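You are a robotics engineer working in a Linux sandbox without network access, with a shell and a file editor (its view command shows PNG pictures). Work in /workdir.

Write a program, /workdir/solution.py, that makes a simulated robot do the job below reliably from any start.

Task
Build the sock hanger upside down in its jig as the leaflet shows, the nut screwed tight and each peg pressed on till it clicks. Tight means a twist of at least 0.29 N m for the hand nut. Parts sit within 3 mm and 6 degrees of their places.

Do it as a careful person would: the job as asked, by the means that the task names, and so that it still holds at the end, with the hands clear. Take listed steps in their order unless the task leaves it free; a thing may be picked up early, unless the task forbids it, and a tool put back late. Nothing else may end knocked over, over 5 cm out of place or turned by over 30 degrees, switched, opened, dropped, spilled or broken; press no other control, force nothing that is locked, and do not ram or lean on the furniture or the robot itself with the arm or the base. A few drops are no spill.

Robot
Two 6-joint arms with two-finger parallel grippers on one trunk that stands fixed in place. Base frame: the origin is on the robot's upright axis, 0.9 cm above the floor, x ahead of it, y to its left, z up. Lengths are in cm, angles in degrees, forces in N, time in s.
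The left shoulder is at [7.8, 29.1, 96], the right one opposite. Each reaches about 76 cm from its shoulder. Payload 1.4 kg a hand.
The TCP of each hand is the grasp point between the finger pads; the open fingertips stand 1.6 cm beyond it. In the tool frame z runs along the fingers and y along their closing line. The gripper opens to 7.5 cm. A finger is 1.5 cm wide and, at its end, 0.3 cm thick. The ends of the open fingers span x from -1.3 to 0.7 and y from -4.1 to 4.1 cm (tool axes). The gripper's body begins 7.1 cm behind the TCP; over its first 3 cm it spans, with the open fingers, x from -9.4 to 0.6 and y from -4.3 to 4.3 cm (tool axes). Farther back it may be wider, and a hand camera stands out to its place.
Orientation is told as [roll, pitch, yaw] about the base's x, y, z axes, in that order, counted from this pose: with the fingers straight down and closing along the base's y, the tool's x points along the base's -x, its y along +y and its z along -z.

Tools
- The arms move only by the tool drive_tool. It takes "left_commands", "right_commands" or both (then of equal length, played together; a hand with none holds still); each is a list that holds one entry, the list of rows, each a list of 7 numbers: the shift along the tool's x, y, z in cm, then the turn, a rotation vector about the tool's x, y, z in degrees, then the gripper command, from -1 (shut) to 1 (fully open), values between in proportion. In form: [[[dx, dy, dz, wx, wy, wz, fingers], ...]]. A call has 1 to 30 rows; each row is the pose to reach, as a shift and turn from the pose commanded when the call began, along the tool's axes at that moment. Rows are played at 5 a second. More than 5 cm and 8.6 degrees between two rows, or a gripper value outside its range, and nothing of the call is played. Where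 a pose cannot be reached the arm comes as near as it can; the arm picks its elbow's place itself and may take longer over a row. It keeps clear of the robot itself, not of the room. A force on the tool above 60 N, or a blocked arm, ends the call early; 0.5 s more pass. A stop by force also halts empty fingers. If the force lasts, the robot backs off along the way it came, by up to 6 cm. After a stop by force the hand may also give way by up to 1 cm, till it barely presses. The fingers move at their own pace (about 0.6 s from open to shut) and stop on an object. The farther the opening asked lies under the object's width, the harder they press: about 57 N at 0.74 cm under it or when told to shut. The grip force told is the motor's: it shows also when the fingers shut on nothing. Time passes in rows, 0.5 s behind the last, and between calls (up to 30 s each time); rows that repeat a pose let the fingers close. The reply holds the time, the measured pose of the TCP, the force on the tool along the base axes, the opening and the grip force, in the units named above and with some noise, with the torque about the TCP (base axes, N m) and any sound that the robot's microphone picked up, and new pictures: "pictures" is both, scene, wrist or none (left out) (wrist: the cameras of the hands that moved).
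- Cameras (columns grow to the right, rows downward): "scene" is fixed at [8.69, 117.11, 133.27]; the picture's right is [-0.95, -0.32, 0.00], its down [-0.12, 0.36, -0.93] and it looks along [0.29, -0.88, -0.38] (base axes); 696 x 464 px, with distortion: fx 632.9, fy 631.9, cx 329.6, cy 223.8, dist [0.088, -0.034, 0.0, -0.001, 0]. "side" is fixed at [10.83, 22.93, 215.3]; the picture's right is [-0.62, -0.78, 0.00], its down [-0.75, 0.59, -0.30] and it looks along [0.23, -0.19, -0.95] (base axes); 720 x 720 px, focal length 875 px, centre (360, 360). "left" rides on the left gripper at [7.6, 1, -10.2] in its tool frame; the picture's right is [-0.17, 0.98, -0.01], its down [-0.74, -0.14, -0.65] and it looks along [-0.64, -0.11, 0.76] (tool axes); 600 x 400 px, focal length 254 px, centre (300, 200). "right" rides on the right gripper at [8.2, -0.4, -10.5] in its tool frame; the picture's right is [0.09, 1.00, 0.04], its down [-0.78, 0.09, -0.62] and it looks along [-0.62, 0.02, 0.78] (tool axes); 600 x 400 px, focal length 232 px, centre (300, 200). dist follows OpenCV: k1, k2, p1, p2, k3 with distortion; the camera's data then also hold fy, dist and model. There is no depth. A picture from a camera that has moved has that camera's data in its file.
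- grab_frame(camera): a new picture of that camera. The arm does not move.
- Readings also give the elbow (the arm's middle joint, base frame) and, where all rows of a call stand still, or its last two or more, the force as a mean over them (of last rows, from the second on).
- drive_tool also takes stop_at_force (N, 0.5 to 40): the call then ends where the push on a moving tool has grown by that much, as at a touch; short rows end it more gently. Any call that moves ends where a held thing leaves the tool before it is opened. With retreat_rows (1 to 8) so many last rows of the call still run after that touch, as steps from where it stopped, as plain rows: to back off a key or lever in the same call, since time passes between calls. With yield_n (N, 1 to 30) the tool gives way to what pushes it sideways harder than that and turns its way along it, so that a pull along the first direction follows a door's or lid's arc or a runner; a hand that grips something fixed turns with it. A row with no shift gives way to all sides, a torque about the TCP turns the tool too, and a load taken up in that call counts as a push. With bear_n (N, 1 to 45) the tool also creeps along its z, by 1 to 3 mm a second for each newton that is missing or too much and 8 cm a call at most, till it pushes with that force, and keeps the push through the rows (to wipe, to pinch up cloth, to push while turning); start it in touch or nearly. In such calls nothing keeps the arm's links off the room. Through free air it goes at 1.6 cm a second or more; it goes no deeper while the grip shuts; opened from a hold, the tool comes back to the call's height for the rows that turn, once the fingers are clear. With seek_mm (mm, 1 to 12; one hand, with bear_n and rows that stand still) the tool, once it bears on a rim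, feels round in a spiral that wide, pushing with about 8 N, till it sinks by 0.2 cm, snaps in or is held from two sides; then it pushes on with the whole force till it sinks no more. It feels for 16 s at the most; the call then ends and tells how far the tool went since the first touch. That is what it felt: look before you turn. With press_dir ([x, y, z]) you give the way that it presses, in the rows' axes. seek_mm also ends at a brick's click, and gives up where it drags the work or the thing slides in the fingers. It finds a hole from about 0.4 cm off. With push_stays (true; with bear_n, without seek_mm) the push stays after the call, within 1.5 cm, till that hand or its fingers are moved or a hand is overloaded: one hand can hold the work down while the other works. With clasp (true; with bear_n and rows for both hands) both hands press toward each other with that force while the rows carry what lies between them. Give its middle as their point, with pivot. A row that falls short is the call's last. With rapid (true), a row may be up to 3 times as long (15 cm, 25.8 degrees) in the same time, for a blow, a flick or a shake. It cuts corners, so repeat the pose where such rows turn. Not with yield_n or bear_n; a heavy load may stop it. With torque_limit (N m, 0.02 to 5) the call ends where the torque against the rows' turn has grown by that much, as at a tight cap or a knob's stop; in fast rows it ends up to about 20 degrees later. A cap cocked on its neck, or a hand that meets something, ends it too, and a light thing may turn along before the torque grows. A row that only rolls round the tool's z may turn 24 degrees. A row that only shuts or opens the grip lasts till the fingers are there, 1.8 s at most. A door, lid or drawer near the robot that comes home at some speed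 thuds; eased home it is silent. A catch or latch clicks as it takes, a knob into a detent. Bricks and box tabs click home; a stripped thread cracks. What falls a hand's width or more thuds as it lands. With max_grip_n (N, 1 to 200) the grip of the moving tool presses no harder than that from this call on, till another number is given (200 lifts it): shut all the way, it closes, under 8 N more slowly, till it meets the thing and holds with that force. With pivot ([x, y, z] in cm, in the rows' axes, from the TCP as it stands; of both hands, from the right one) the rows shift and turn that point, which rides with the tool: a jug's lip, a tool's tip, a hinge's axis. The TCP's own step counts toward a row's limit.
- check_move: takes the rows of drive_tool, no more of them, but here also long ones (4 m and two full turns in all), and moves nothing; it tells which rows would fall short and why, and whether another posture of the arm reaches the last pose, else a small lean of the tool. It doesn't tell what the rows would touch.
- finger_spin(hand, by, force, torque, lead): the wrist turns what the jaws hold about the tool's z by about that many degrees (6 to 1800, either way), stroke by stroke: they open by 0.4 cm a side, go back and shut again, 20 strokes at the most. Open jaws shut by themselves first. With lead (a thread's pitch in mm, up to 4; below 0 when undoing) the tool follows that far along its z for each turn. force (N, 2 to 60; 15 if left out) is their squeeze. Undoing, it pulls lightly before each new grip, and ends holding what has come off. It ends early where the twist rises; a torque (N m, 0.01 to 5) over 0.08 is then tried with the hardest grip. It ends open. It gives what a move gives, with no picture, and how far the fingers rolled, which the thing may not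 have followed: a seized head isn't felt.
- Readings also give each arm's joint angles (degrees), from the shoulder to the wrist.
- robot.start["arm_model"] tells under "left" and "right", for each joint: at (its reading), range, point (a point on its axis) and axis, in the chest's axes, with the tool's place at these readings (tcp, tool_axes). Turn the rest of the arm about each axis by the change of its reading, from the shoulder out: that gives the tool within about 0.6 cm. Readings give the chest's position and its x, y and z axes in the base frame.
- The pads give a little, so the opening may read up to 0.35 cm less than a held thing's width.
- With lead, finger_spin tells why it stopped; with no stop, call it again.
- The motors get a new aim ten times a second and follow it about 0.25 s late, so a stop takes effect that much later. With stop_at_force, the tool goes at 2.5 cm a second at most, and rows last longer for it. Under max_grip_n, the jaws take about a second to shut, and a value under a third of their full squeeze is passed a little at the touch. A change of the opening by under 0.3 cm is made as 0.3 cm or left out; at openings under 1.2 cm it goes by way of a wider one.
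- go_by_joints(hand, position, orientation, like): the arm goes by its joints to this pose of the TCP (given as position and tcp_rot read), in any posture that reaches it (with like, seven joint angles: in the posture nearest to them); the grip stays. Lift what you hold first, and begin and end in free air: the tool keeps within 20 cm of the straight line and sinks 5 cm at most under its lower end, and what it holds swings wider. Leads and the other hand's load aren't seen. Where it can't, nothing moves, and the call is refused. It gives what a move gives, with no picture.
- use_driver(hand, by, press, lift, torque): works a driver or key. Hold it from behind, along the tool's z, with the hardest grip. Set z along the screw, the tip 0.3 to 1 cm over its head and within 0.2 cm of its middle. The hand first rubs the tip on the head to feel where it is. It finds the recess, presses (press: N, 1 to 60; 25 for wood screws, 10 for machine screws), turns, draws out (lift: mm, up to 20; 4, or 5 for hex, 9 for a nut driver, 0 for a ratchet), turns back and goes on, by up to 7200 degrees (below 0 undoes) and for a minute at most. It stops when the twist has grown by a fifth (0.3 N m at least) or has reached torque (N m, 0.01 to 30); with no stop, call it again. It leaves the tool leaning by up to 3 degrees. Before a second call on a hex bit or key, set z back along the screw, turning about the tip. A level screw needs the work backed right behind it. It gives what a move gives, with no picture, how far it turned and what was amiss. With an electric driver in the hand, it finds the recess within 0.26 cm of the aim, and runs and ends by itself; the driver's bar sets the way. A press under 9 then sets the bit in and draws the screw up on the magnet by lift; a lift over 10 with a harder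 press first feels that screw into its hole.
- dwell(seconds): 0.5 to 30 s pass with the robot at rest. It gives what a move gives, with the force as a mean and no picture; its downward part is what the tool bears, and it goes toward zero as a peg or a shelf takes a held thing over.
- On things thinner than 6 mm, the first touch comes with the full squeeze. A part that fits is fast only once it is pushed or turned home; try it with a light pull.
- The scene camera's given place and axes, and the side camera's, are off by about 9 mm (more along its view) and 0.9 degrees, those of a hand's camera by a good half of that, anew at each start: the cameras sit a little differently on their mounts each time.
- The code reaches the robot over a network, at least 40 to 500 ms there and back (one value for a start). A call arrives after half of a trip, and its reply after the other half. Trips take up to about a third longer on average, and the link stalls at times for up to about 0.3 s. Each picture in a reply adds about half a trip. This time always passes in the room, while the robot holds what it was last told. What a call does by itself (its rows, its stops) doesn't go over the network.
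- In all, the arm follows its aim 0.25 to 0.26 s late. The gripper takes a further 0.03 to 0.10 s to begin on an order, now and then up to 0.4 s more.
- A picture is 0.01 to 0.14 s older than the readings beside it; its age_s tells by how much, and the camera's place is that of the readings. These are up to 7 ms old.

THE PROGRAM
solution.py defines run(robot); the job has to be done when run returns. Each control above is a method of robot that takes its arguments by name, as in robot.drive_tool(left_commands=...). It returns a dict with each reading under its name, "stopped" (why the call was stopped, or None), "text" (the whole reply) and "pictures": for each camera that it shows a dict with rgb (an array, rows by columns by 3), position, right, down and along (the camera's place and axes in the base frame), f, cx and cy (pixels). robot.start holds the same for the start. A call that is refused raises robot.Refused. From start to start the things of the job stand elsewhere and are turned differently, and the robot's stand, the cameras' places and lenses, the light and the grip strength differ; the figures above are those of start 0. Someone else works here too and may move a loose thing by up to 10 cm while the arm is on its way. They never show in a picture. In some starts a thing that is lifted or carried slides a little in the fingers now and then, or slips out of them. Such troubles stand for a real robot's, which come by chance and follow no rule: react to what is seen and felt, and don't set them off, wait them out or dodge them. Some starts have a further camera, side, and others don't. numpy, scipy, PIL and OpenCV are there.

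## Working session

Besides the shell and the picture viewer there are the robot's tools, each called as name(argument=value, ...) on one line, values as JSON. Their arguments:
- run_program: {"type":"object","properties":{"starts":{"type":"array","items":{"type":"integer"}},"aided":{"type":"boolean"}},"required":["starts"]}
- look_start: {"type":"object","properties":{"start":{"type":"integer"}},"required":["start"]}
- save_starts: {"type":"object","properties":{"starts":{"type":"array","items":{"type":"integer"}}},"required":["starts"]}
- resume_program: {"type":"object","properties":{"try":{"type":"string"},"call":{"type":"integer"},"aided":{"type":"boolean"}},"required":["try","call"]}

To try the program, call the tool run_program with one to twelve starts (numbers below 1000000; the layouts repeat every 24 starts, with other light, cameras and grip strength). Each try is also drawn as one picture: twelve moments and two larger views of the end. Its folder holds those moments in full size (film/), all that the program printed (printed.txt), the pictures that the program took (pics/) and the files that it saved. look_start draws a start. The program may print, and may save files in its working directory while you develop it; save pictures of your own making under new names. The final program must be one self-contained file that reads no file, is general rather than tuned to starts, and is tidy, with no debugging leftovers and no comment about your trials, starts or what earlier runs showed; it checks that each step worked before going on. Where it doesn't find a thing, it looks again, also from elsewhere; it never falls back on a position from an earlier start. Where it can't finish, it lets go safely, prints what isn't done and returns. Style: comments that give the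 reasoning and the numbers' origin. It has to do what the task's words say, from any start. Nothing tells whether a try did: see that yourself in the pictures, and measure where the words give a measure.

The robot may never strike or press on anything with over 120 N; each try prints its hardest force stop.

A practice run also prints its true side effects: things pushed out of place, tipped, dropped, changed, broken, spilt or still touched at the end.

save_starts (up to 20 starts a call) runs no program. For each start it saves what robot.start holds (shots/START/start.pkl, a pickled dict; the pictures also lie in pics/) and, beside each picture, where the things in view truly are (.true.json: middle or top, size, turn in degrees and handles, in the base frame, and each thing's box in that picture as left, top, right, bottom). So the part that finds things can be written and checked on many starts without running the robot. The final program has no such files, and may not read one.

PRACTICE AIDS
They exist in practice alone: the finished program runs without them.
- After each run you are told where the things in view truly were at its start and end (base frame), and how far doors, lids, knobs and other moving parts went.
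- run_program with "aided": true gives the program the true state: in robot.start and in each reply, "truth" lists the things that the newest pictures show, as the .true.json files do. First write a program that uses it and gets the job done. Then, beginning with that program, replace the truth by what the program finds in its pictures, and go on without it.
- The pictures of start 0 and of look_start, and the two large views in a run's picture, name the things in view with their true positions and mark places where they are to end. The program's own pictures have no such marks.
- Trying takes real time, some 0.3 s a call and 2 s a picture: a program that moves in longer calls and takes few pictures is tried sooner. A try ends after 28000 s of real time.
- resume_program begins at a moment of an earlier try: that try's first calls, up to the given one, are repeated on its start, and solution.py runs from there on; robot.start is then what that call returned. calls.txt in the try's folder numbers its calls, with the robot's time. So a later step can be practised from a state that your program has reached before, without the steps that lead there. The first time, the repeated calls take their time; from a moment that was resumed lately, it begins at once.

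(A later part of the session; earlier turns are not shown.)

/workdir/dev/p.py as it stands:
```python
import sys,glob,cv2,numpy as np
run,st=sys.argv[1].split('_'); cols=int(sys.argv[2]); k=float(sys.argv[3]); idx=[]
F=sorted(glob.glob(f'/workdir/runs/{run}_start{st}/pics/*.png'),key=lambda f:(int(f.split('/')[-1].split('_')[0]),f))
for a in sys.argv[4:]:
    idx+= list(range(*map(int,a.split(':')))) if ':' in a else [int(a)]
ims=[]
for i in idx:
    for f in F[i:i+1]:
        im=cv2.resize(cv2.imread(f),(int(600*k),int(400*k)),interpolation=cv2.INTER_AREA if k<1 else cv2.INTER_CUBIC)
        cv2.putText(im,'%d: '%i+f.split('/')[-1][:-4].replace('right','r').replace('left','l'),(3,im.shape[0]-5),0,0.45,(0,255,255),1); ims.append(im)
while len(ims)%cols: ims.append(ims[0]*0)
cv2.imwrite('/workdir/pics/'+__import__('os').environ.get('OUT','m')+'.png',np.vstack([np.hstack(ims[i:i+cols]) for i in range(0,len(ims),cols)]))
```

View /workdir/pics/m.png

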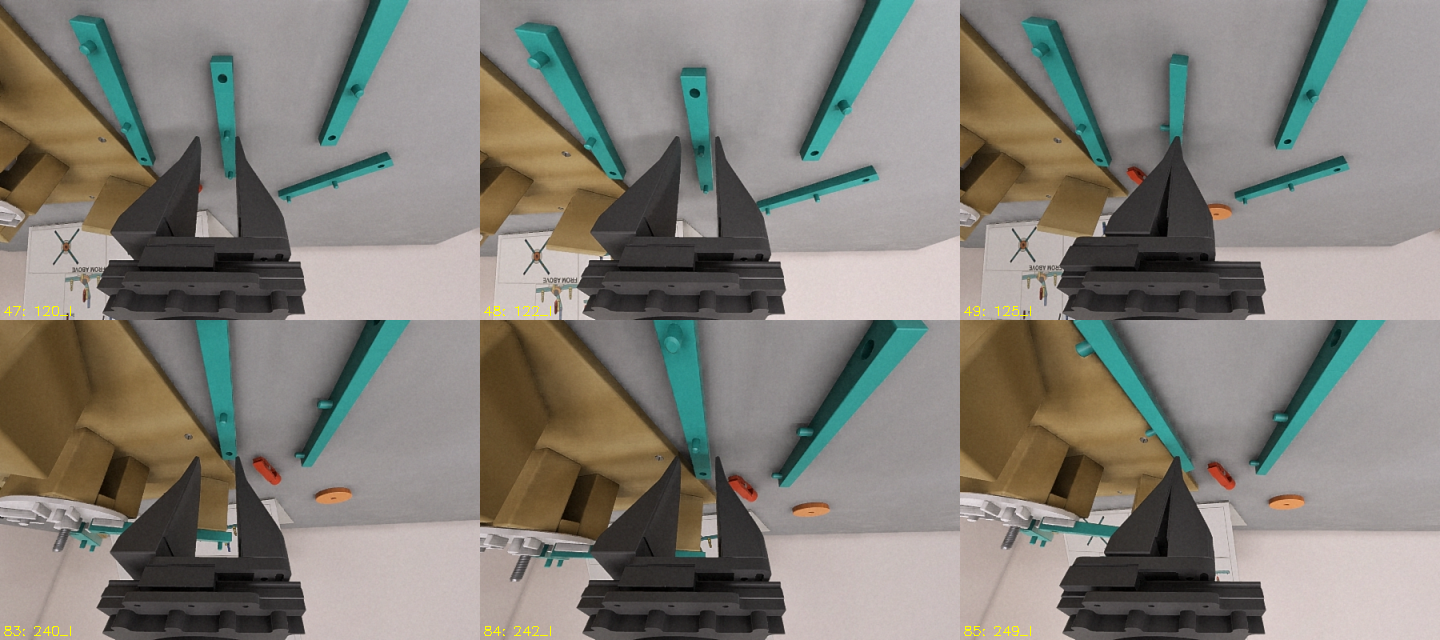

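```bash
cd /workdir; cat src/25_kit.py; cat src/50_cell.py; grep -n "class Thing" -A32 src/*.py | cut -d- -f3- | head -50
```

```text
# ---------------------------------------------------------------------------
# The kit. Its dimensions were measured in close pictures from many sides, at
# the size at which a hanger arm is 14.4 cm long; the estimator finds the size
# of the kit at hand. Each part has its origin in the middle of its foot and z
# upward, as it will sit in the hanger.
# ---------------------------------------------------------------------------

PLATE = 0.8  # thickness of the jig's base and of the pin board
DECK = 7.6  # height of the jig's posts and of the hub's plate, on which the arms lie
PIN_RADIUS, PIN_HEIGHT, SCREW_HEIGHT = 2.86, 1.05, 3.1  # on the hub
ARM_HALF_WIDTH, ARM_HEIGHT, ARM_HOLE, ARM_STUDS = 0.75, 1.07, -6.065, {"yellow": -0.765, "blue": 5.98}
DISC_RADIUS, DISC_HEIGHT = 2.76, 0.8
NUT_RADIUS, NUT_HEIGHT = 1.31, 1.54
PEG_RADIUS, PEG_LENGTH = 0.805, 5.33
STUD_RADIUS, STUD_HEIGHT = 0.27, 0.91
LEAFLET_LEAN = 29
TABLE_GUESS = 74.0  # a usual table; it only starts the search, and the cameras find the true height


def stud(foot, x=0.0, y=0.0, height=STUD_HEIGHT, radius=STUD_RADIUS):
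    return lathe([(radius, foot), (radius, foot + height)], x, y, 12)


PEG_JAW = ([(0.46, 1.27), (0.74, 1.27), (0.57, 3.08), (0.21, 3.08)],
           [(0, 3.08), (0.57, 3.08), (0.635, 4.2), (0.32, PEG_LENGTH), (0, 4.98)])
BOARD = [box(-8.15, 8.15, -8.15, 8.15, 0, PLATE)] + [stud(PLATE, x, y, 0.7, 0.245) for x in (-5.48, 0, 5.48) for y in (-5.48, 0, 5.48)]
UPTURNED_BOARD = Shape([solid * (1, -1, -1) + Z * (PLATE + 0.7) for solid in BOARD], 0.47)
SHAPES = {
    "jig": Shape([solid @ turn(Z * 45).T for solid in (box(-12.97, 12.97, -12.97, 12.97, 0, PLATE),
                                                       box(-3.81, 3.81, -3.81, 3.81, PLATE, 7.05))]
                 + four_times(box(9.7, 15.39, -1.1, 1.1, PLATE, DECK)), 0.6),
    "hub": Shape([lathe([(4.63, -0.39), (4.63, 0)], sides=64), lathe([(0.86, 0), (0.86, ARM_HEIGHT)]),
                  stud(ARM_HEIGHT, height=SCREW_HEIGHT - ARM_HEIGHT, radius=0.36)]
                 + four_times(stud(0, PIN_RADIUS, height=PIN_HEIGHT))
                 + four_times(box(1.95, 4.42, 0.845, 1.1, 0, 0.62)) + four_times(box(1.95, 4.42, -1.1, -0.845, 0, 0.62)),
                 0.27),
    "board": Shape(BOARD, 0.47),
    "leaflet": Shape([box(0, 0.3, -21, 21, 0, 30) @ turn(Y * LEAFLET_LEAN).T], 1.0),
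    "arm": Shape([box(-7.2, 7.2, -ARM_HALF_WIDTH, ARM_HALF_WIDTH, 0, ARM_HEIGHT)]
                 + [stud(ARM_HEIGHT, x) for x in ARM_STUDS.values()], 0.27, [circle(0.34, ARM_HEIGHT, ARM_HOLE, sides=12)]),
    "disc": Shape([lathe([(DISC_RADIUS, 0), (DISC_RADIUS, DISC_HEIGHT)], sides=48)], 0.27,
                  [circle(0.41, DISC_HEIGHT, sides=12)]),
    "nut": Shape([lathe([(NUT_RADIUS, 0), (NUT_RADIUS, 1.3), (1.17, NUT_HEIGHT)]), stud(NUT_HEIGHT)], 0.19),
    "peg": Shape([lathe([(PEG_RADIUS, 0), (PEG_RADIUS, 1.27)])]
                 + [slab([(side * x, z) for x, z in outline], 0.578) for side in (1, -1) for outline in PEG_JAW], 0.17),
}
SHAPES["standing peg"] = SHAPES["peg"]  # on its socket, a peg is handled like the nut
PARTS = ("arm", "disc", "nut", "peg", "standing peg")
CLOUDS = {kind: SHAPES[kind].cloud(0.5) for kind in PARTS}

# The robot's own shapes, measured the same way. A finger's origin lies on its pad, level with the TCP.
FINGER_TIP, FINGER_WAIST = (-0.7, 0.54, 0, 0.283, 1.58), (-2.93, 0.535, 0.066, 0.75, -1.06)
FINGER_ROOT, FINGER_END = (-5.9, 0.595, 0.329, 2.337, -4.975), (-5.9, 0.595, 0.37, 2.52, -6.2)
SHUT_TIP = frustum((*FINGER_TIP[:2], -FINGER_TIP[3], *FINGER_TIP[3:]))[0]
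PALM = Shape([box(-9.4, 0.7, -7, 7, -9, -5.7)], 5)  # as far as it hides things from its camera
SHELF = Shape([box(-9, 15, -42.5, 42.5, 79, 87.5), lathe([(5, 87), (5, 150)])]  # with the mast and the arms' feet
              + [lathe([(3.8, 87), (3.8, 99)], x, y, 12) for x, y, _ in MOUNT.values()], 5)


@functools.lru_cache(64)
def fingers_at(gap):
    solids = frustum(FINGER_TIP, FINGER_WAIST), frustum(FINGER_WAIST, FINGER_ROOT, FINGER_END)
    return Shape([(solid + Y * gap / 2) * (1, side, 1) for side in (1, -1) for solid in solids], 0.27)


# ---------------------------------------------------------------------------
# The workplace: what stands where, keeping that up to date, and moving in it
# ---------------------------------------------------------------------------

CLASH = 100.0  # costs from here on mean too little room


def crowding(room):
    """The cost of passing a thing with this share of the wanted room."""
    return CLASH * (1.4 - room) if room < 0.4 else max(0.0, 1 / room**2 - 0.25)


class Workplace:
    def __init__(self, robot):
        self.estimator = Estimator()
        self.things = self.estimator.things
        self.hands = [Hand(robot, side, self.estimator) for side in ("left", "right")]
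        self.shelf = Thing("shelf", SHELF, "dark", pose(), scales=False)
        self.jig = self.hub = None

    @property
    def scale(self):
        return self.estimator.scale

    @property
    def table(self):
        return self.jig.position[2]

    def middle(self, thing):
        return apply(thing.pose, thing.shape.middle * self.scale)

    def cloud(self, part):
        return apply(part.pose, CLOUDS[part.kind] * self.scale)

    def grounded(self, hand, tools):
        """Poses of a tool, raised or lowered till its load, or else a finger, touches the table."""
        points = np.vstack([apply(hand.held.frame, CLOUDS[hand.held.kind] * self.scale), *hand.fingers.shape.corners])
        tools = tools.copy()
        tools[..., 2, 3] = self.table - (tools[..., 2, :3] @ points.T).min(-1)
        return tools

    def other(self, hand):
        return self.hands[hand is self.hands[0]]

    def screens(self):
        """All that can hide a thing from a camera."""
        return self.things + [self.shelf] + [piece for hand in self.hands for piece in (hand.fingers, hand.palm)]

    def fit(self, hand, picture, thing, slack=np.zeros((6, 6)), guess=()):
        fit = self.estimator.fit(hand.model, picture, thing, self.screens(), slack, guess)
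        log_fit(hand, picture, fit)  #DBG
        return fit

    def track(self, hand, picture, thing, scatter=3, support=0.6):
        """Fit a known thing and believe the fit if it is sound; tells whether it was."""
        fit = self.fit(hand, picture, thing)
        sound = fit.support > support and fit.outline > (50 if fit.shown > 0.2 else 140) and fit.surprise < 6
        if sound:
            self.estimator.believe(hand.model, fit, scatter)
        return sound

    def look(self, hand, things):
        picture = hand.picture()
        return [self.track(hand, picture, thing) for thing in things]

    def calibrate(self, hand):
        """Find a camera's place on its bracket from the fingers, seen wide open and nearly shut."""
        picture = hand.picture()
        fits = [self.fit(hand, picture, hand.fingers, guess=picture.pose[:3, 2] * depth) for depth in np.arange(-1.5, 1.6, 0.5)]
        best = max(fits, key=lambda fit: fit.support)
        if best.support > 0.6:  # weak evidence first: it only brings the guess near enough for the filter to be linear
            self.estimator.believe(hand.model, best, 30)
        self.track(hand, picture, hand.fingers)
        hand.grip(2.0, picture=True)
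        self.look(hand, [hand.fingers])

    def cost_at(self, hand, links, gap, obstacles, load=None, margin=0.0):
        """How tight a posture is among the obstacles; load is a part and its pose in the tool."""
        tool, points, room = hand.points(links, gap)
        if load is not None:
            cloud = apply(tool @ load[1], CLOUDS[load[0].kind] * self.scale)
            points, room = np.vstack([points, cloud]), np.append(room, np.full(len(cloud), 0.4))
        cost = crowding(((points[:, 2] - self.table - margin) / room).min())
        # The robot keeps its fingers 1.1 cm from its shelf, but goes by its motors, which may be a centimetre or two off.
        told = apply(chain(hand.side, hand.model.joints_for(links))[0] @ inverse(tool), points[:2 * len(hand.FINGER_POINTS)])
        cost += 4 * crowding(SHELF.distances(told, 3.2).min() - 1.2)
        for thing in obstacles:
            size = self.scale if thing.scales else 1.0
            extra = margin + {"leaflet": 1.5, "shelf": 1.3, "berth": 10.0}.get(thing.kind, 0.0)  # these are known less well
            local = apply(inverse(thing.pose), points) / size
            near = norm(local - thing.shape.middle) < thing.shape.radius + 2 * room + extra
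            if near.any():
                gaps = thing.shape.distances(local[near], 4 + extra) * size - extra
                loose = thing.kind in PARTS and not thing.mounted
                # A loose part may be brushed, though not trodden on.
                cost += min(crowding((gaps / room[near]).min()), 7 - 40 * min(gaps.min(), 0) if loose else math.inf)
        return cost

    def obstacles(self, hand, but=None):
        return [thing for thing in self.things if thing.holder is None and thing is not but] + [
            self.shelf, self.other(hand).berth]

    def route(self, hand, goal, gap):
        """A path of joint angles from where the hand is to the goal, as low as is clear of everything; and how tight it is."""
        obstacles, start = self.obstacles(hand), hand.model.links
        inside = np.array([JOINT_MIN + 5, JOINT_MAX - 5]) + start - hand.model.joints

        def cost(links, margin=0.0):
            return self.cost_at(hand, links, gap, obstacles, hand.load, margin)

        def climb(links, height, drift):
            """Joint angles along a straight line up to a height above the table."""
            tool = chain(hand.side, links)[0]
            shift = turn(Z * links[0]) @ (*drift, max(0, self.table + height - tool[2, 3]))
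            shares = np.linspace(0, 1, math.ceil(norm(shift) / 3.5) + 1)[1:]
            return [links] + [np.clip(solve_joints(hand.side, nudged(tool, shift * share)), *inside) for share in shares]

        at_start, at_goal = cost(start), cost(goal)
        least, path = 1.3 * CLASH, None
        for drift, height in itertools.product(((0, 0), (-5, 0), (5, 0), (0, 5), (0, -5)), (0, 9, 13, 16, 19, 23, 27)):
            up, down = climb(start, height, drift), climb(goal, height, drift)[::-1]
            count = int((np.abs(down[0] - up[-1]) / (2, 2, 3, 4, 5, 8)).max()) + 2
            # At speed the hand strays from its path by up to 2 cm. Out of a tight place it has to get; into one, it needn't.
            checks = itertools.chain((cost(links, 2.0 if count > 4 else 0.7) for links in np.linspace(up[-1], down[0], count)),
                                     (weight * (cost(links) - end) for weight, end, way in ((1, at_start, up), (2, at_goal, down[::-1]))
                                      for a, b in zip(way, way[1:]) for links in np.linspace(a, b, 4)[1:]))
            worst = 0.0
            for value in checks:
                worst = max(worst, value)
                if worst >= least:
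                    break
            else:
                least, path = worst, up[1:] + down
                if worst < 0.01:
                    break
        if path is None:
            raise Setback(f"no clear way for the {hand.side} arm")
        return path or [goal], least + at_goal / 3

    def travel(self, hand, goal, opening=None, picture=False):
        """Take a hand to these joint angles, after the other one has made room."""
        other = self.other(hand)
        if goal is not hand.park and not other.parked:
            self.travel(other, other.park)
        if goal is not hand.park:
            other.rest()
        hand.resync()
        path, tightness = self.route(hand, goal, hand.gap if opening is None else max(opening, hand.gap))
        hand.follow(path, opening=opening, picture=picture, pace=0.4 if tightness > 1 else 1.0)
        if norm((chain(hand.side, hand.model.links)[0] - chain(hand.side, goal)[0])[:3, 3]) > 1.5: dbg("  ARRIVED off by", (chain(hand.side, hand.model.links)[0] - chain(hand.side, goal)[0])[:3, 3], "tight %.1f" % tightness)  #DBG
        if np.abs(hand.aim - hand.model.joints).max() > 5.5:  # friction alone holds a joint back by up to 3.5 degrees
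            raise Setback(f"the {hand.side} arm was held up")


src/30_vision.py:99:class Thing:
    """A shape with a pose: in the room, or in the tool's frame while a hand holds it."""

    def __init__(self, kind, shape, material, frame, holder=None, scales=True):
        self.kind, self.shape, self.material = kind, shape, material
        self.frame, self.holder, self.scales = frame, holder, scales
        self.slot = None  # its rows in the estimator
        self.tints = {}  # its colour as each camera sees it
        self.mounted = False
        self.trust = self.bias = 0.0  # the evidence that it is there, and that it lies this way round

    @property
    def pose(self):
        return self.frame if self.holder is None else self.holder.pose @ self.frame

    @property
    def position(self):
        return self.pose[:3, 3]


class Fit:
    """A thing's model pulled onto the edges in a picture.

    The unknowns are seven: shift, turn and change of size, with the covariance prior. The result is
    their best value (change), the picture's own evidence on them (information, pull), and the share
    of the expected outline that was really found (support). Merit also counts the inner edges, and how closely;
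    cross merit does so for the edges that run across a long part.
    """

    STEP = 0.5  # pixels between the samples across an edge

    def __init__(self, picture, thing, scale, prior, others, tint, guess):
        self.picture, self.thing, self.tint = picture, thing, tint
```

```bash
cd /workdir && cat src/62_rake.py; cat src/90_dbg.py; cat dev/ck.py; cat dev/ready.py; cat dev/callof.sh
```

```text
# ---------------------------------------------------------------------------
# Raking. A part that lies too far out or too tight for the open fingers is
# slid along: with the shut fingertips, or with a loose hanger arm for a stick.
# ---------------------------------------------------------------------------

TIP_RADIUS = 0.7  # of the stick's end; leaning fingertips come to about the same


class Floor:
    """The ground around a part that is to be slid. Places on it are complex numbers, counted from the part's middle."""

    CELL, REACH = 0.5, 36

    def __init__(self, place, part, ground):
        self.middle, cloud = place.middle(part), place.cloud(part)
        self.grid = level_grid(self.middle, self.REACH, self.CELL)
        level = min(place.heights(cloud).max(), PLATE * place.scale)
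        self.middle[2] = place.table + level
        heights = place.heights(self.grid.reshape(-1, 3), ("jig", "board", "leaflet", *PARTS), part)
        free = heights.reshape(self.grid.shape[:2]) < level + 0.5
        self.room = self.CELL * (ndimage.distance_transform_edt(free) - ndimage.distance_transform_edt(~free) + 0.5 - free)
        self.slope = np.tensordot((1j, 1), np.gradient(self.room), 1)
        self.rim = ndimage.map_coordinates(ground, np.moveaxis(self.grid[..., :2], 2, 0) + 120, order=0)
        # From above, the part counts as a bar with round ends.
        outline = (cloud - self.middle) @ (1, 1j, 0)
        self.axis = np.exp(0.5j * np.angle((outline**2).sum()))
        self.radius = np.ptp((outline / self.axis).imag) / 2
        self.half = max(np.ptp((outline / self.axis).real) / 2 - self.radius, 0)
        self.inertia = np.mean(np.abs(outline)**2)

    def at(self, values, places):
        return ndimage.map_coordinates(values, (np.array([places.imag, places.real]) + self.REACH) / self.CELL, order=1)

    def points(self, places):
        return self.middle + np.stack([places.real, places.imag, 0 * places.real], -1)

    def way_left(self):
        """How far it is from each place, round the walls, to an open one in easy reach.

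        Tight passages count longer, and so do those far out: beyond 72 cm, not even a stick gets behind the part.
        """
        near, *reaches = (norm((self.grid - point)[..., :2]) for point in (self.middle, *MOUNT.values()))
        reach = np.minimum(*reaches)
        faults = np.abs(reach - 38) - 11, 4.5 - np.minimum(self.room, self.rim), (4 - near) / 4
        left = 8 * np.maximum(faults, 0).sum(0)
        step = self.CELL * (np.interp(self.room, (0, 0.8, 2.7), (20, 3, 1)) + 5 * (self.rim == 0) + 3 * ramp(reach, 64, 72))
        for _ in range(100):
            straight, slant = (cv2.erode(left, cv2.getStructuringElement(form, (3, 3))) for form in (cv2.MORPH_CROSS, cv2.MORPH_RECT))
            left = np.min([left, straight + step, slant + math.sqrt(2) * step], 0)
        return left

    def nearest(self, tip, middle, axis):
        return middle + axis * np.clip(((tip - middle) / axis).real, -self.half, self.half)

    def slide(self, tip, way):
        """Push the part slowly, in thought, from where tips touch it; yields its spine every 2 mm, and whether it has jammed."""
        middle, axis, jammed = 0 * tip, self.axis + 0 * tip, False

        def shove(point, normal, force, depth):
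            lever = np.conj(point - middle)
            spin = (lever * force).imag / self.inertia
            amount = np.maximum(depth, 0) / ((force / normal).real + (lever * normal).imag * spin)
            return middle + amount * force, axis * np.exp(1j * amount * spin)

        while True:
            tip = tip + 0.2 * way
            gap = self.nearest(tip, middle, axis) - tip
            normal, depth = np.exp(1j * np.angle(gap)), self.radius + TIP_RADIUS - np.abs(gap)
            jammed = jammed | (depth > 0.6) | (self.at(self.room, tip) < TIP_RADIUS)
            force = normal * np.exp(1j * np.clip(np.angle(way / normal), -0.35, 0.35))  # within the cone of friction
            middle, axis = shove(tip + normal * TIP_RADIUS, normal, force, depth)
            for along in np.linspace(-self.half, self.half, 5):
                point = middle + axis * along
                normal = np.exp(1j * np.angle(self.at(self.slope, point)))
                middle, axis = shove(point, normal, normal, self.radius - self.at(self.room, point))
            yield np.array([middle - axis * self.half, middle, middle + axis * self.half]), jammed

    def strokes(self):
        """The strokes that bring the part on: their starts, their ends, and their mean gains if they stray by 4 mm."""
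        way, share, stray = np.meshgrid(np.exp(1j * RAD * np.arange(0, 360, 20)), np.linspace(-0.75, 0.75, 7), (0, -0.4, 0.4))
        aside = 1j * way * (share * (self.half * np.abs((self.axis / way).imag) + self.radius) + stray)
        line = aside + np.multiply.outer(np.arange(-10, 10, 0.1), way)
        touching = np.abs(self.nearest(line, 0, self.axis) - line) < self.radius + TIP_RADIUS
        touch, left = np.take_along_axis(line, touching.argmax(0)[None], 0)[0], self.way_left()
        before = self.at(left, self.axis * self.half * np.arange(-1, 2)).mean()
        found = []
        for steps, (spine, jammed) in zip(range(1, 41), self.slide(touch, way)):
            for run_up in (0.6, 2.5) if steps in (12, 24, 40) else ():  # leaning fingers need the longer one
                gain = np.where(jammed, -10, before - self.at(left, spine).mean(0)).mean(-1) - 0.1 * run_up
                start, end = ((touch + way * length)[..., 0] for length in (-run_up, 0.2 * steps))
                good = (gain > 0.5) & (self.at(self.room, start) > TIP_RADIUS)
                found.append((self.points(start[good]), self.points(end[good]), gain[good]))
        return [np.concatenate(column) for column in zip(*found)]


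# A hand takes its tool from the pose start along shift; or else it first has to make the carry fetch, to get a stick.
Stroke = collections.namedtuple("Stroke", "cost hand start shift fetch")


class Raker(Planner):
    def stroke_with(self, hand, load, starts, ends, gains):
        """The best of these strokes for a hand with shut fingers, or with a stick and its pose in the tool; or None.

        The fingers needn't close level for it, so the tool may roll its camera aside and lean far out.
        """
        place, tip = self.place, SHUT_TIP
        if load:
            tip = np.array(sorted(apply(load[1], load[0].shape.corners[0] * place.scale), key=norm)[4:])
        axes = np.array([tool_axes(heading(starts[0] - MOUNT[hand.side]) + swivel, tilt) @ turn(Z * roll) for swivel, tilt, roll in
                         itertools.product(range(-45, 46, 15), (-40, -20, 0, 20, 35, 44, 52, 60, 70), range(-100, 101, 25))])
        tools = np.array([pose((*-corners.mean(0)[:2], -corners[:, 2].min()), turned) for turned in axes for corners in [tip @ turned.T]])
        tools = np.tile(tools, (2, len(starts), 1, 1, 1))
        tools[..., :3, 3] += np.array([starts, ends])[:, :, None]
        room = joint_room(hand.model.links_for(tools)).min(0)
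        costs = np.where(room < 2, np.inf, 8 / np.clip(room, 2, 25)) + 3 * (1 + axes[:, 2] @ unit(tip.mean(0)))
        costs += [[self.mistrust[hand, heading(shift) // 45] - 3 * math.sqrt(gain)] for shift, gain in zip(ends - starts, gains)]
        skin = np.vstack([hand.body[::12, :3], hand.FINGER_POINTS[::15, :3], *(apply(load[1], CLOUDS["arm"][::9]) if load else ())])
        for frames, rise in ((tools[0], 4), (tools[0], 0.5), (tools[1], 0.5)):
            close = (costs < 8) & (frames[..., 0, 3] < 28)  # a quick sieve: so close to the robot, most poses clash with its shelf
            points = np.einsum("nij,pj->npi", frames[close, :3, :3], skin) + frames[close, None, :3, 3] + Z * rise
            costs[close] += CLASH * (SHELF.distances(points.reshape(-1, 3), 2).reshape(points.shape[:2]) < 1.8).any(1)
        unchecked, dislike, obstacles = np.ones(costs.shape, bool), np.zeros(costs.shape), place.obstacles(hand, load and load[0])
        for _ in range(1500):
            best = np.unravel_index((costs + unchecked * dislike).argmin(), costs.shape)
            start, shift = tools[0][best], (ends - starts)[best[0]]
            if costs[best] > 8:
                break
            if not unchecked[best]:
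                return Stroke(costs[best], hand, start, shift, None)
            gap = 2 * ARM_HALF_WIDTH * bool(load)
            costs[best] += self.cost_of(hand, nudged(start, Z * 0.5), [gap], obstacles, load) / 2
            for share in (1, 0.66, 0.33):
                if costs[best] < math.inf:
                    fixed = [thing for thing in obstacles if thing.mounted or thing.kind not in PARTS]
                    costs[best] += self.cost_of(hand, nudged(start, shift * share + Z * 0.5), [gap], fixed, load) / 6
            unchecked[best] = False
            dislike[best[0]] += 0.1  # so the search spreads over other strokes and other leans
            dislike[:, best[1]] += 0.1
        return None

    def stroke_for(self, part):
        """The next stroke that rakes a part in, or None."""
        place, options = self.place, []
        floor = Floor(place, part, self.free_table(()))
        strokes = floor.strokes()
        if not strokes[0].size:
            return None
        for hand in [hand for hand in place.hands if hand.held] or place.hands:
            options.append(self.stroke_with(hand, hand.load, *strokes))
            fetches = [self.plan(stick, (), True, wielder=hand) for stick in place.loose("teal") if stick is not part and not hand.held]
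            fetch = min(filter(None, fetches), key=lambda leg: leg.cost, default=None)
            stroke = fetch and self.stroke_with(hand, (fetch.part, inverse(STICK_GRASPS[-1].tool)), *strokes)  # the shortest hold
            if stroke:
                options.append(stroke._replace(cost=stroke.cost + 1 + fetch.cost / 6 + self.mistrust[hand], fetch=fetch))
        dbg("RAKE?", part.material, floor.middle, [(s.hand.side[0], round(s.cost, 1), s.shift[:2].round(1), s.fetch and round(s.fetch.cost)) for s in options if s])  #DBG
        return min(filter(None, options), key=lambda stroke: stroke.cost, default=None)


def draw_fit(im, fit, k, org=(0, 0)):
    if not hasattr(fit, 'dbg'): return
    pixels, normals, misses, left, found, trust, hits = fit.dbg
    if len(pixels) != len(fit.border): return
    for p, n, m, l, h, b in zip(pixels, normals, misses, left, hits, fit.border):
        q = (p + n * (m - l) + .5 - org) * k - .5
        cv2.circle(im, (int(q[0] * 8), int(q[1] * 8)), 6 if k < 2.5 else 9, ((0, 255, 0) if b else (255, 255, 0)) if h else ((0, 0, 255) if b else (255, 0, 255)), -1, cv2.LINE_AA, 3)


def crop_fit(fit, size=400, more=()):
    pic = fit.picture
    px = fit.dbg[0] if hasattr(fit, 'dbg') else pic.project(fit.thing.position[None])[0]
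    c = (px.min(0) + px.max(0)) / 2; r = max((px.max(0) - px.min(0)).max() / 2 + 8, 25)
    k = size / (2 * r); org = c - r + .5
    M = np.array([[k, 0, (.5 - org[0]) * k - .5], [0, k, (.5 - org[1]) * k - .5]])
    im = cv2.warpAffine(np.clip(pic.rgb[..., ::-1], 0, 255).astype(np.uint8), M, (size, size), flags=cv2.INTER_CUBIC)
    for f in (fit, *more): draw_fit(im, f, k, org)
    return im




import os, pickle, time, sys
np.set_printoptions(precision=2, suppress=True, linewidth=250, legacy="1.25")
DBG = dict(calls=-2, pic=None, n=0, im=None, on=True, truth=None, clock=0., setbacks=0, most=14)


def dbg(*a):
    if DBG['on']: print(*a, file=open('dbg.txt', 'a'))


def log_call(hand, r):
    DBG['calls'] += 1; DBG['truth'] = r.get('truth'); DBG['clock'] = r['clock']
    ex = [l for l in r['text'].split('\n') if l.strip() and not l.startswith(('left_', 'right_', 'chest', 'clock', 'left joints allow', 'right joints allow', 'pictures', 'picture'))]
    f = sys._getframe(2); names = []
    while f and len(names) < 4: names.append(f.f_code.co_name); f = f.f_back
    if hasattr(hand, 'aim'):
        dbg('   .', 't%.1f' % r['clock'], hand.side[0], '<'.join(n for n in names if n not in ('play', 'follow')), hand.model.pose[:3, 3], 'lag', (hand.aim - hand.model.joints).round(1), 'F', r[hand.side + '_force'], 'gap', hand.gap, r['stopped'] or '', ex or '')


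def flush_pic():
    if DBG['im'] is not None:
        os.makedirs('v', exist_ok=True); cv2.imwrite('v/%03d.jpg' % DBG['n'], DBG['im'], [cv2.IMWRITE_JPEG_QUALITY, 88])


def log_fit(hand, picture, fit):
    if not DBG['on']: return
    if DBG['pic'] is not picture:
        flush_pic(); DBG['pic'] = picture; DBG['n'] += 1
        DBG['im'] = cv2.resize(np.clip(picture.rgb[..., ::-1], 0, 255).astype(np.uint8), None, fx=2, fy=2, interpolation=cv2.INTER_CUBIC)
    if fit is not None and fit.outline > 15:
        draw_fit(DBG['im'], fit, 2)
        dbg('      v%d' % DBG['n'], fit.thing.kind, fit.thing.material, 'sup %.2f out %.0f shown %.2f sur %.1f' % (fit.support, fit.outline, fit.shown, fit.surprise), fit.change)


NAMES = dict(arm='hanger arm', disc='clamp disc', nut='hand nut', peg='swivel peg', hub='hanger hub', board='pin board')
MIDS = dict(arm=1.02, disc=0.41, nut=1.27, peg=2.68, hub=-1.63, board=0.8)


def truth_of(thing, scale, frame=None):
    if not DBG['truth'] or thing.kind not in NAMES: return ''
    frame = thing.pose if frame is None else frame
    c = apply(frame, Z * MIDS[thing.kind] * scale)
    L = [t for t in DBG['truth'] if t['name'] == NAMES[thing.kind]]
    if not L: return ''
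    t = min(L, key=lambda t: norm(t['centre'] - c))
    return 'TRUE-est %s tilt %s/%.0f yaw %s/%.0f foot %s' % (t['centre'] - c, t['tilt'], angle_between(frame[:3, 2], Z), t['yaw'], heading(frame[:3, 0]), t['foot_top_z'])


def log_lead(hand, went, step):
    if DBG['on']: print(hand.side, *np.concatenate([hand.model.joints, hand.aim - hand.model.joints, went, step]).round(2), file=open('lead.txt', 'a'))


def checkpoint(W, name, *more):
    rb = W.hands[0].robot
    if not DBG['on']: return
    for h in W.hands: h.robot = None
    tr, W.troubles = W.troubles, None
    import types
    m = sys.modules.setdefault(Thing.__module__, types.ModuleType(Thing.__module__))
    for k, v in globals().items():
        if isinstance(v, type) and v.__module__ == Thing.__module__: setattr(m, k, v)
    pickle.dump((W, *more), open(name + '.pkl', 'wb')); dbg("SAVED", name, "clock", DBG["clock"])
    if W.seats.get('yellow'): dbg('LEANS', [(t['tilt'], round(t['centre'][0]), round(t['centre'][1])) for t in DBG['truth'] or () if t['name'] == 'swivel peg' and t['centre'][2] > W.table + 8])
    for h in W.hands: h.robot = rb
    W.troubles = tr


def restore(robot, path):
    import types
    m = sys.modules.setdefault(Thing.__module__, types.ModuleType(Thing.__module__))
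    for k, v in globals().items():
        if isinstance(v, type) and v.__module__ == Thing.__module__: setattr(m, k, v)
    W, *more = pickle.load(open(path, 'rb'))
    for h in W.hands: h.robot = robot; h.__dict__.setdefault('heard_snap', False)
    if not W.seats: W.mark_ground()
    W.shelf.shape = SHELF
    W.troubles = (Setback, robot.Refused) if robot else (Setback,); W.planner = Raker(W); W.__dict__.setdefault('ready', set()); W.__dict__.setdefault('strokes_left', 50)
    for m, seats in W.seats.items():
        for s in seats: s.__dict__.setdefault('fast', bool(s.part) and m in ('teal', 'orange')); s.__dict__.setdefault('tried', False)
    return (W, *more)




def lean_of(thing, scale):
    if not DBG['truth']: return ''
    c = apply(thing.pose, Z * MIDS['peg'] * scale)
    L = [t for t in DBG['truth'] if t['name'] == NAMES['peg']]
    if not L: return ''
    t = min(L, key=lambda t: norm(t['centre'] - c))
    return 'LEAN %s yaw %s at %s est %s' % (t['tilt'], t['yaw'], t['centre'], (thing.pose[:2, 2] / RAD).round(1))


def final_truth(robot):
    seen = {}
    for cam in ('scene', 'side'):
        try:
            for t in robot.grab_frame(camera=cam).get('truth') or ():
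                seen[tuple(t['centre'])] = t
        except Exception: pass
    for n in ('swivel peg', 'hanger arm', 'clamp disc', 'hand nut', 'hanger hub'):
        dbg('FINAL', n, [(t.get('tilt'), *t['centre']) for t in seen.values() if t['name'] == n])
import sys,glob; sys.path.insert(0,'/workdir/dev')
G={'__name__':'<run_path>'}; exec(compile(''.join(open(f).read() for f in sorted(glob.glob('/workdir/src/*.py'))),'solution.py','exec'),G); globals().update({k:v for k,v in G.items() if k!='__name__'})
DBG['on']=False


def run(robot):
    job = Job(robot)
    try:
        job.persist(job.survey); job.persist(job.take_stock)
        for k in range(12):
            try:
                if job.make_ready(): break
            except job.troubles as e:
                dbg('SETBACK', e); job.recover()
            checkpoint(job, 'ready%d' % k)
    finally:
        flush_pic()
#!/bin/bash
# callof.sh RUN START : checkpoints with their call numbers
d=$(ls -d /workdir/runs/*$1_start$2); grep "^SAVED" $d/dbg.txt | awk '{c[$2]=$4} END{for(k in c) print c[k], k}' | sort -n | while read t n; do echo -n "$n=$(awk -v t=$t '$2==t{print $1}' $d/calls.txt | tail -1) "; done; echo
```

```bash
cd /workdir && ls runs/066_start69/pics | grep png | wc -l; python dev/p.py 066_69 8 0.32 20:180:2; python - <<'E'
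import re
L=[l.split() for l in open('/workdir/runs/066_start69/calls.txt')]
L=[(int(l[0]),float(l[1])) for l in L if l[0].isdigit()]
print([(b[0],round(b[1]-a[1])) for a,b in zip(L,L[1:]) if b[1]-a[1]>15])
E
```

```text
324
[(94, 26), (108, 23), (145, 16), (258, 15), (271, 30), (305, 15), (332, 32), (348, 29), (363, 16), (381, 33), (389, 18), (851, 18), (857, 16), (866, 16), (870, 17), (874, 16), (878, 19), (887, 15), (898, 18), (905, 17), (919, 17), (923, 17), (931, 16), (935, 16), (939, 16), (943, 18), (952, 17), (962, 19), (975, 16), (979, 17), (988, 16), (992, 15), (996, 15), (1000, 17), (1009, 17), (1019, 17), (1032, 15), (1036, 17), (1045, 18), (1049, 18), (1053, 16), (1057, 18), (1066, 18), (1076, 20), (1089, 19), (1093, 19), (1097, 19)]
```

View /workdir/pics/m.png

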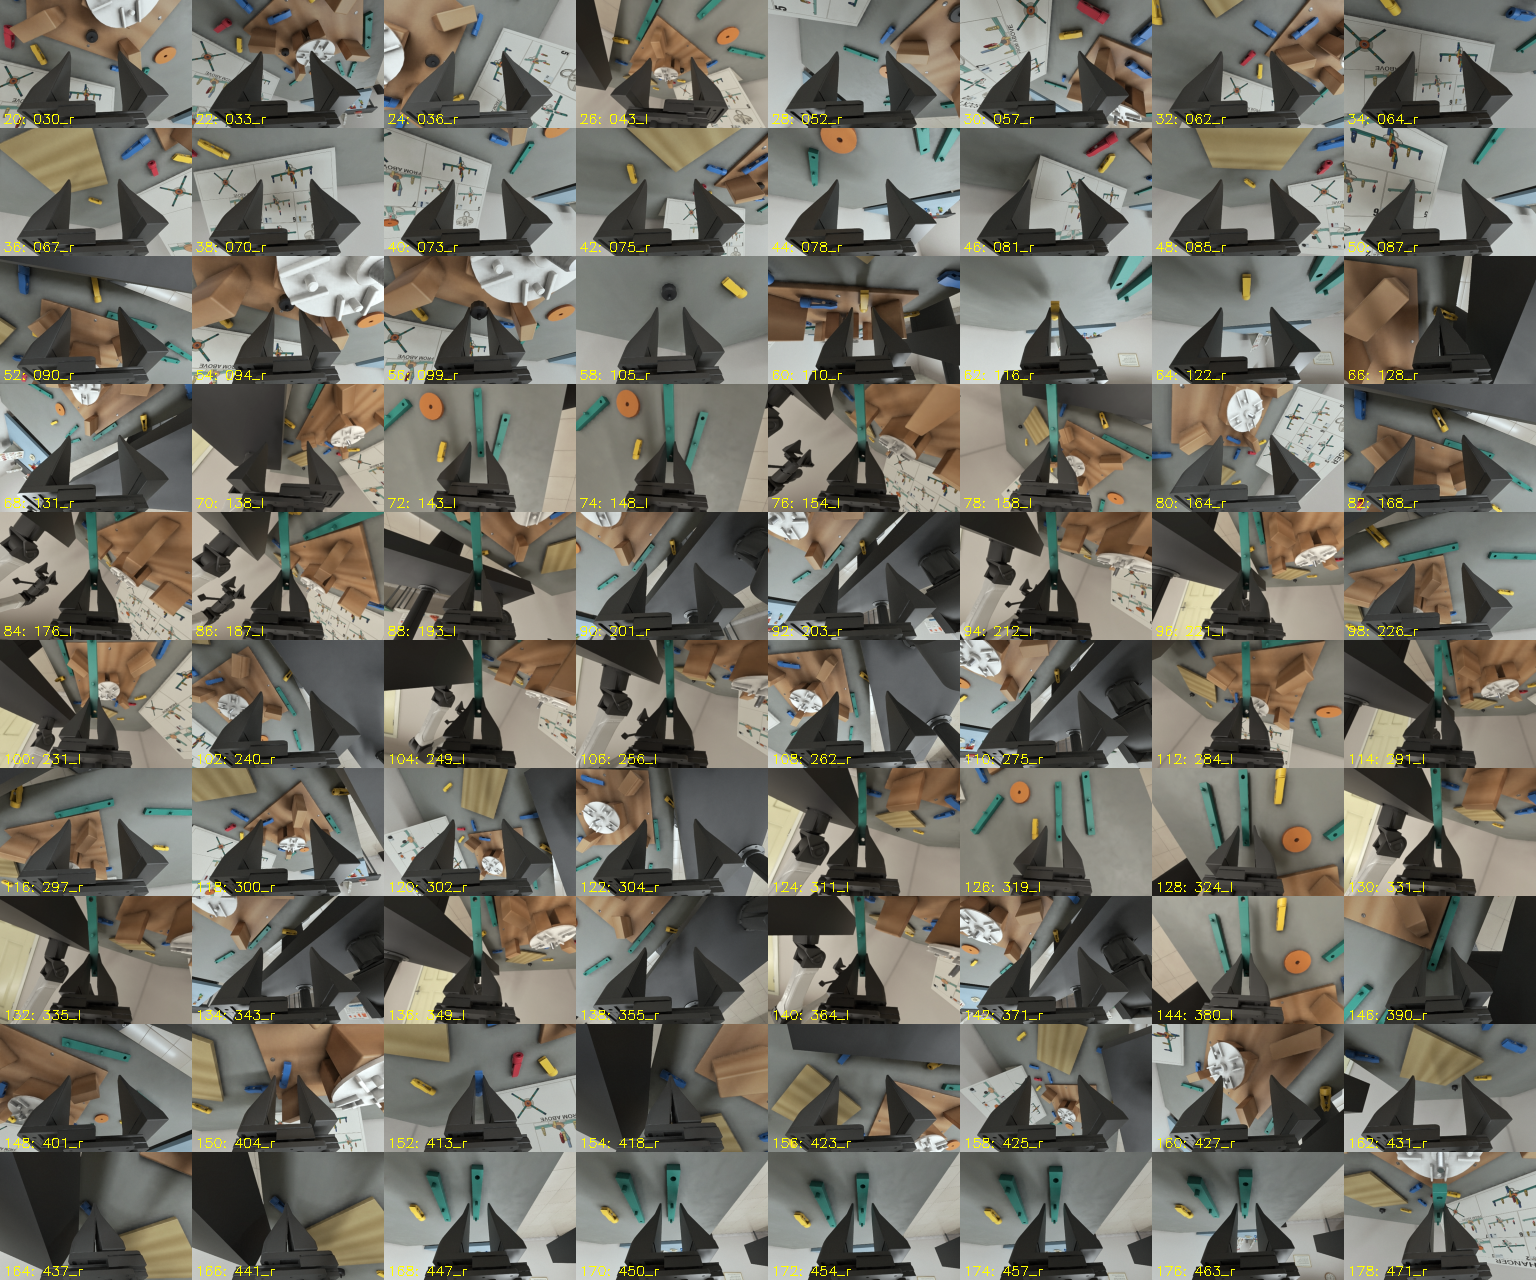

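```bash
cd /workdir && python dev/p.py 066_69 4 0.63 52 65 66 67 76 77 82 83 84 85 86 87 93 94 103 104 105 106 112 113
```

```text
(no output)
```

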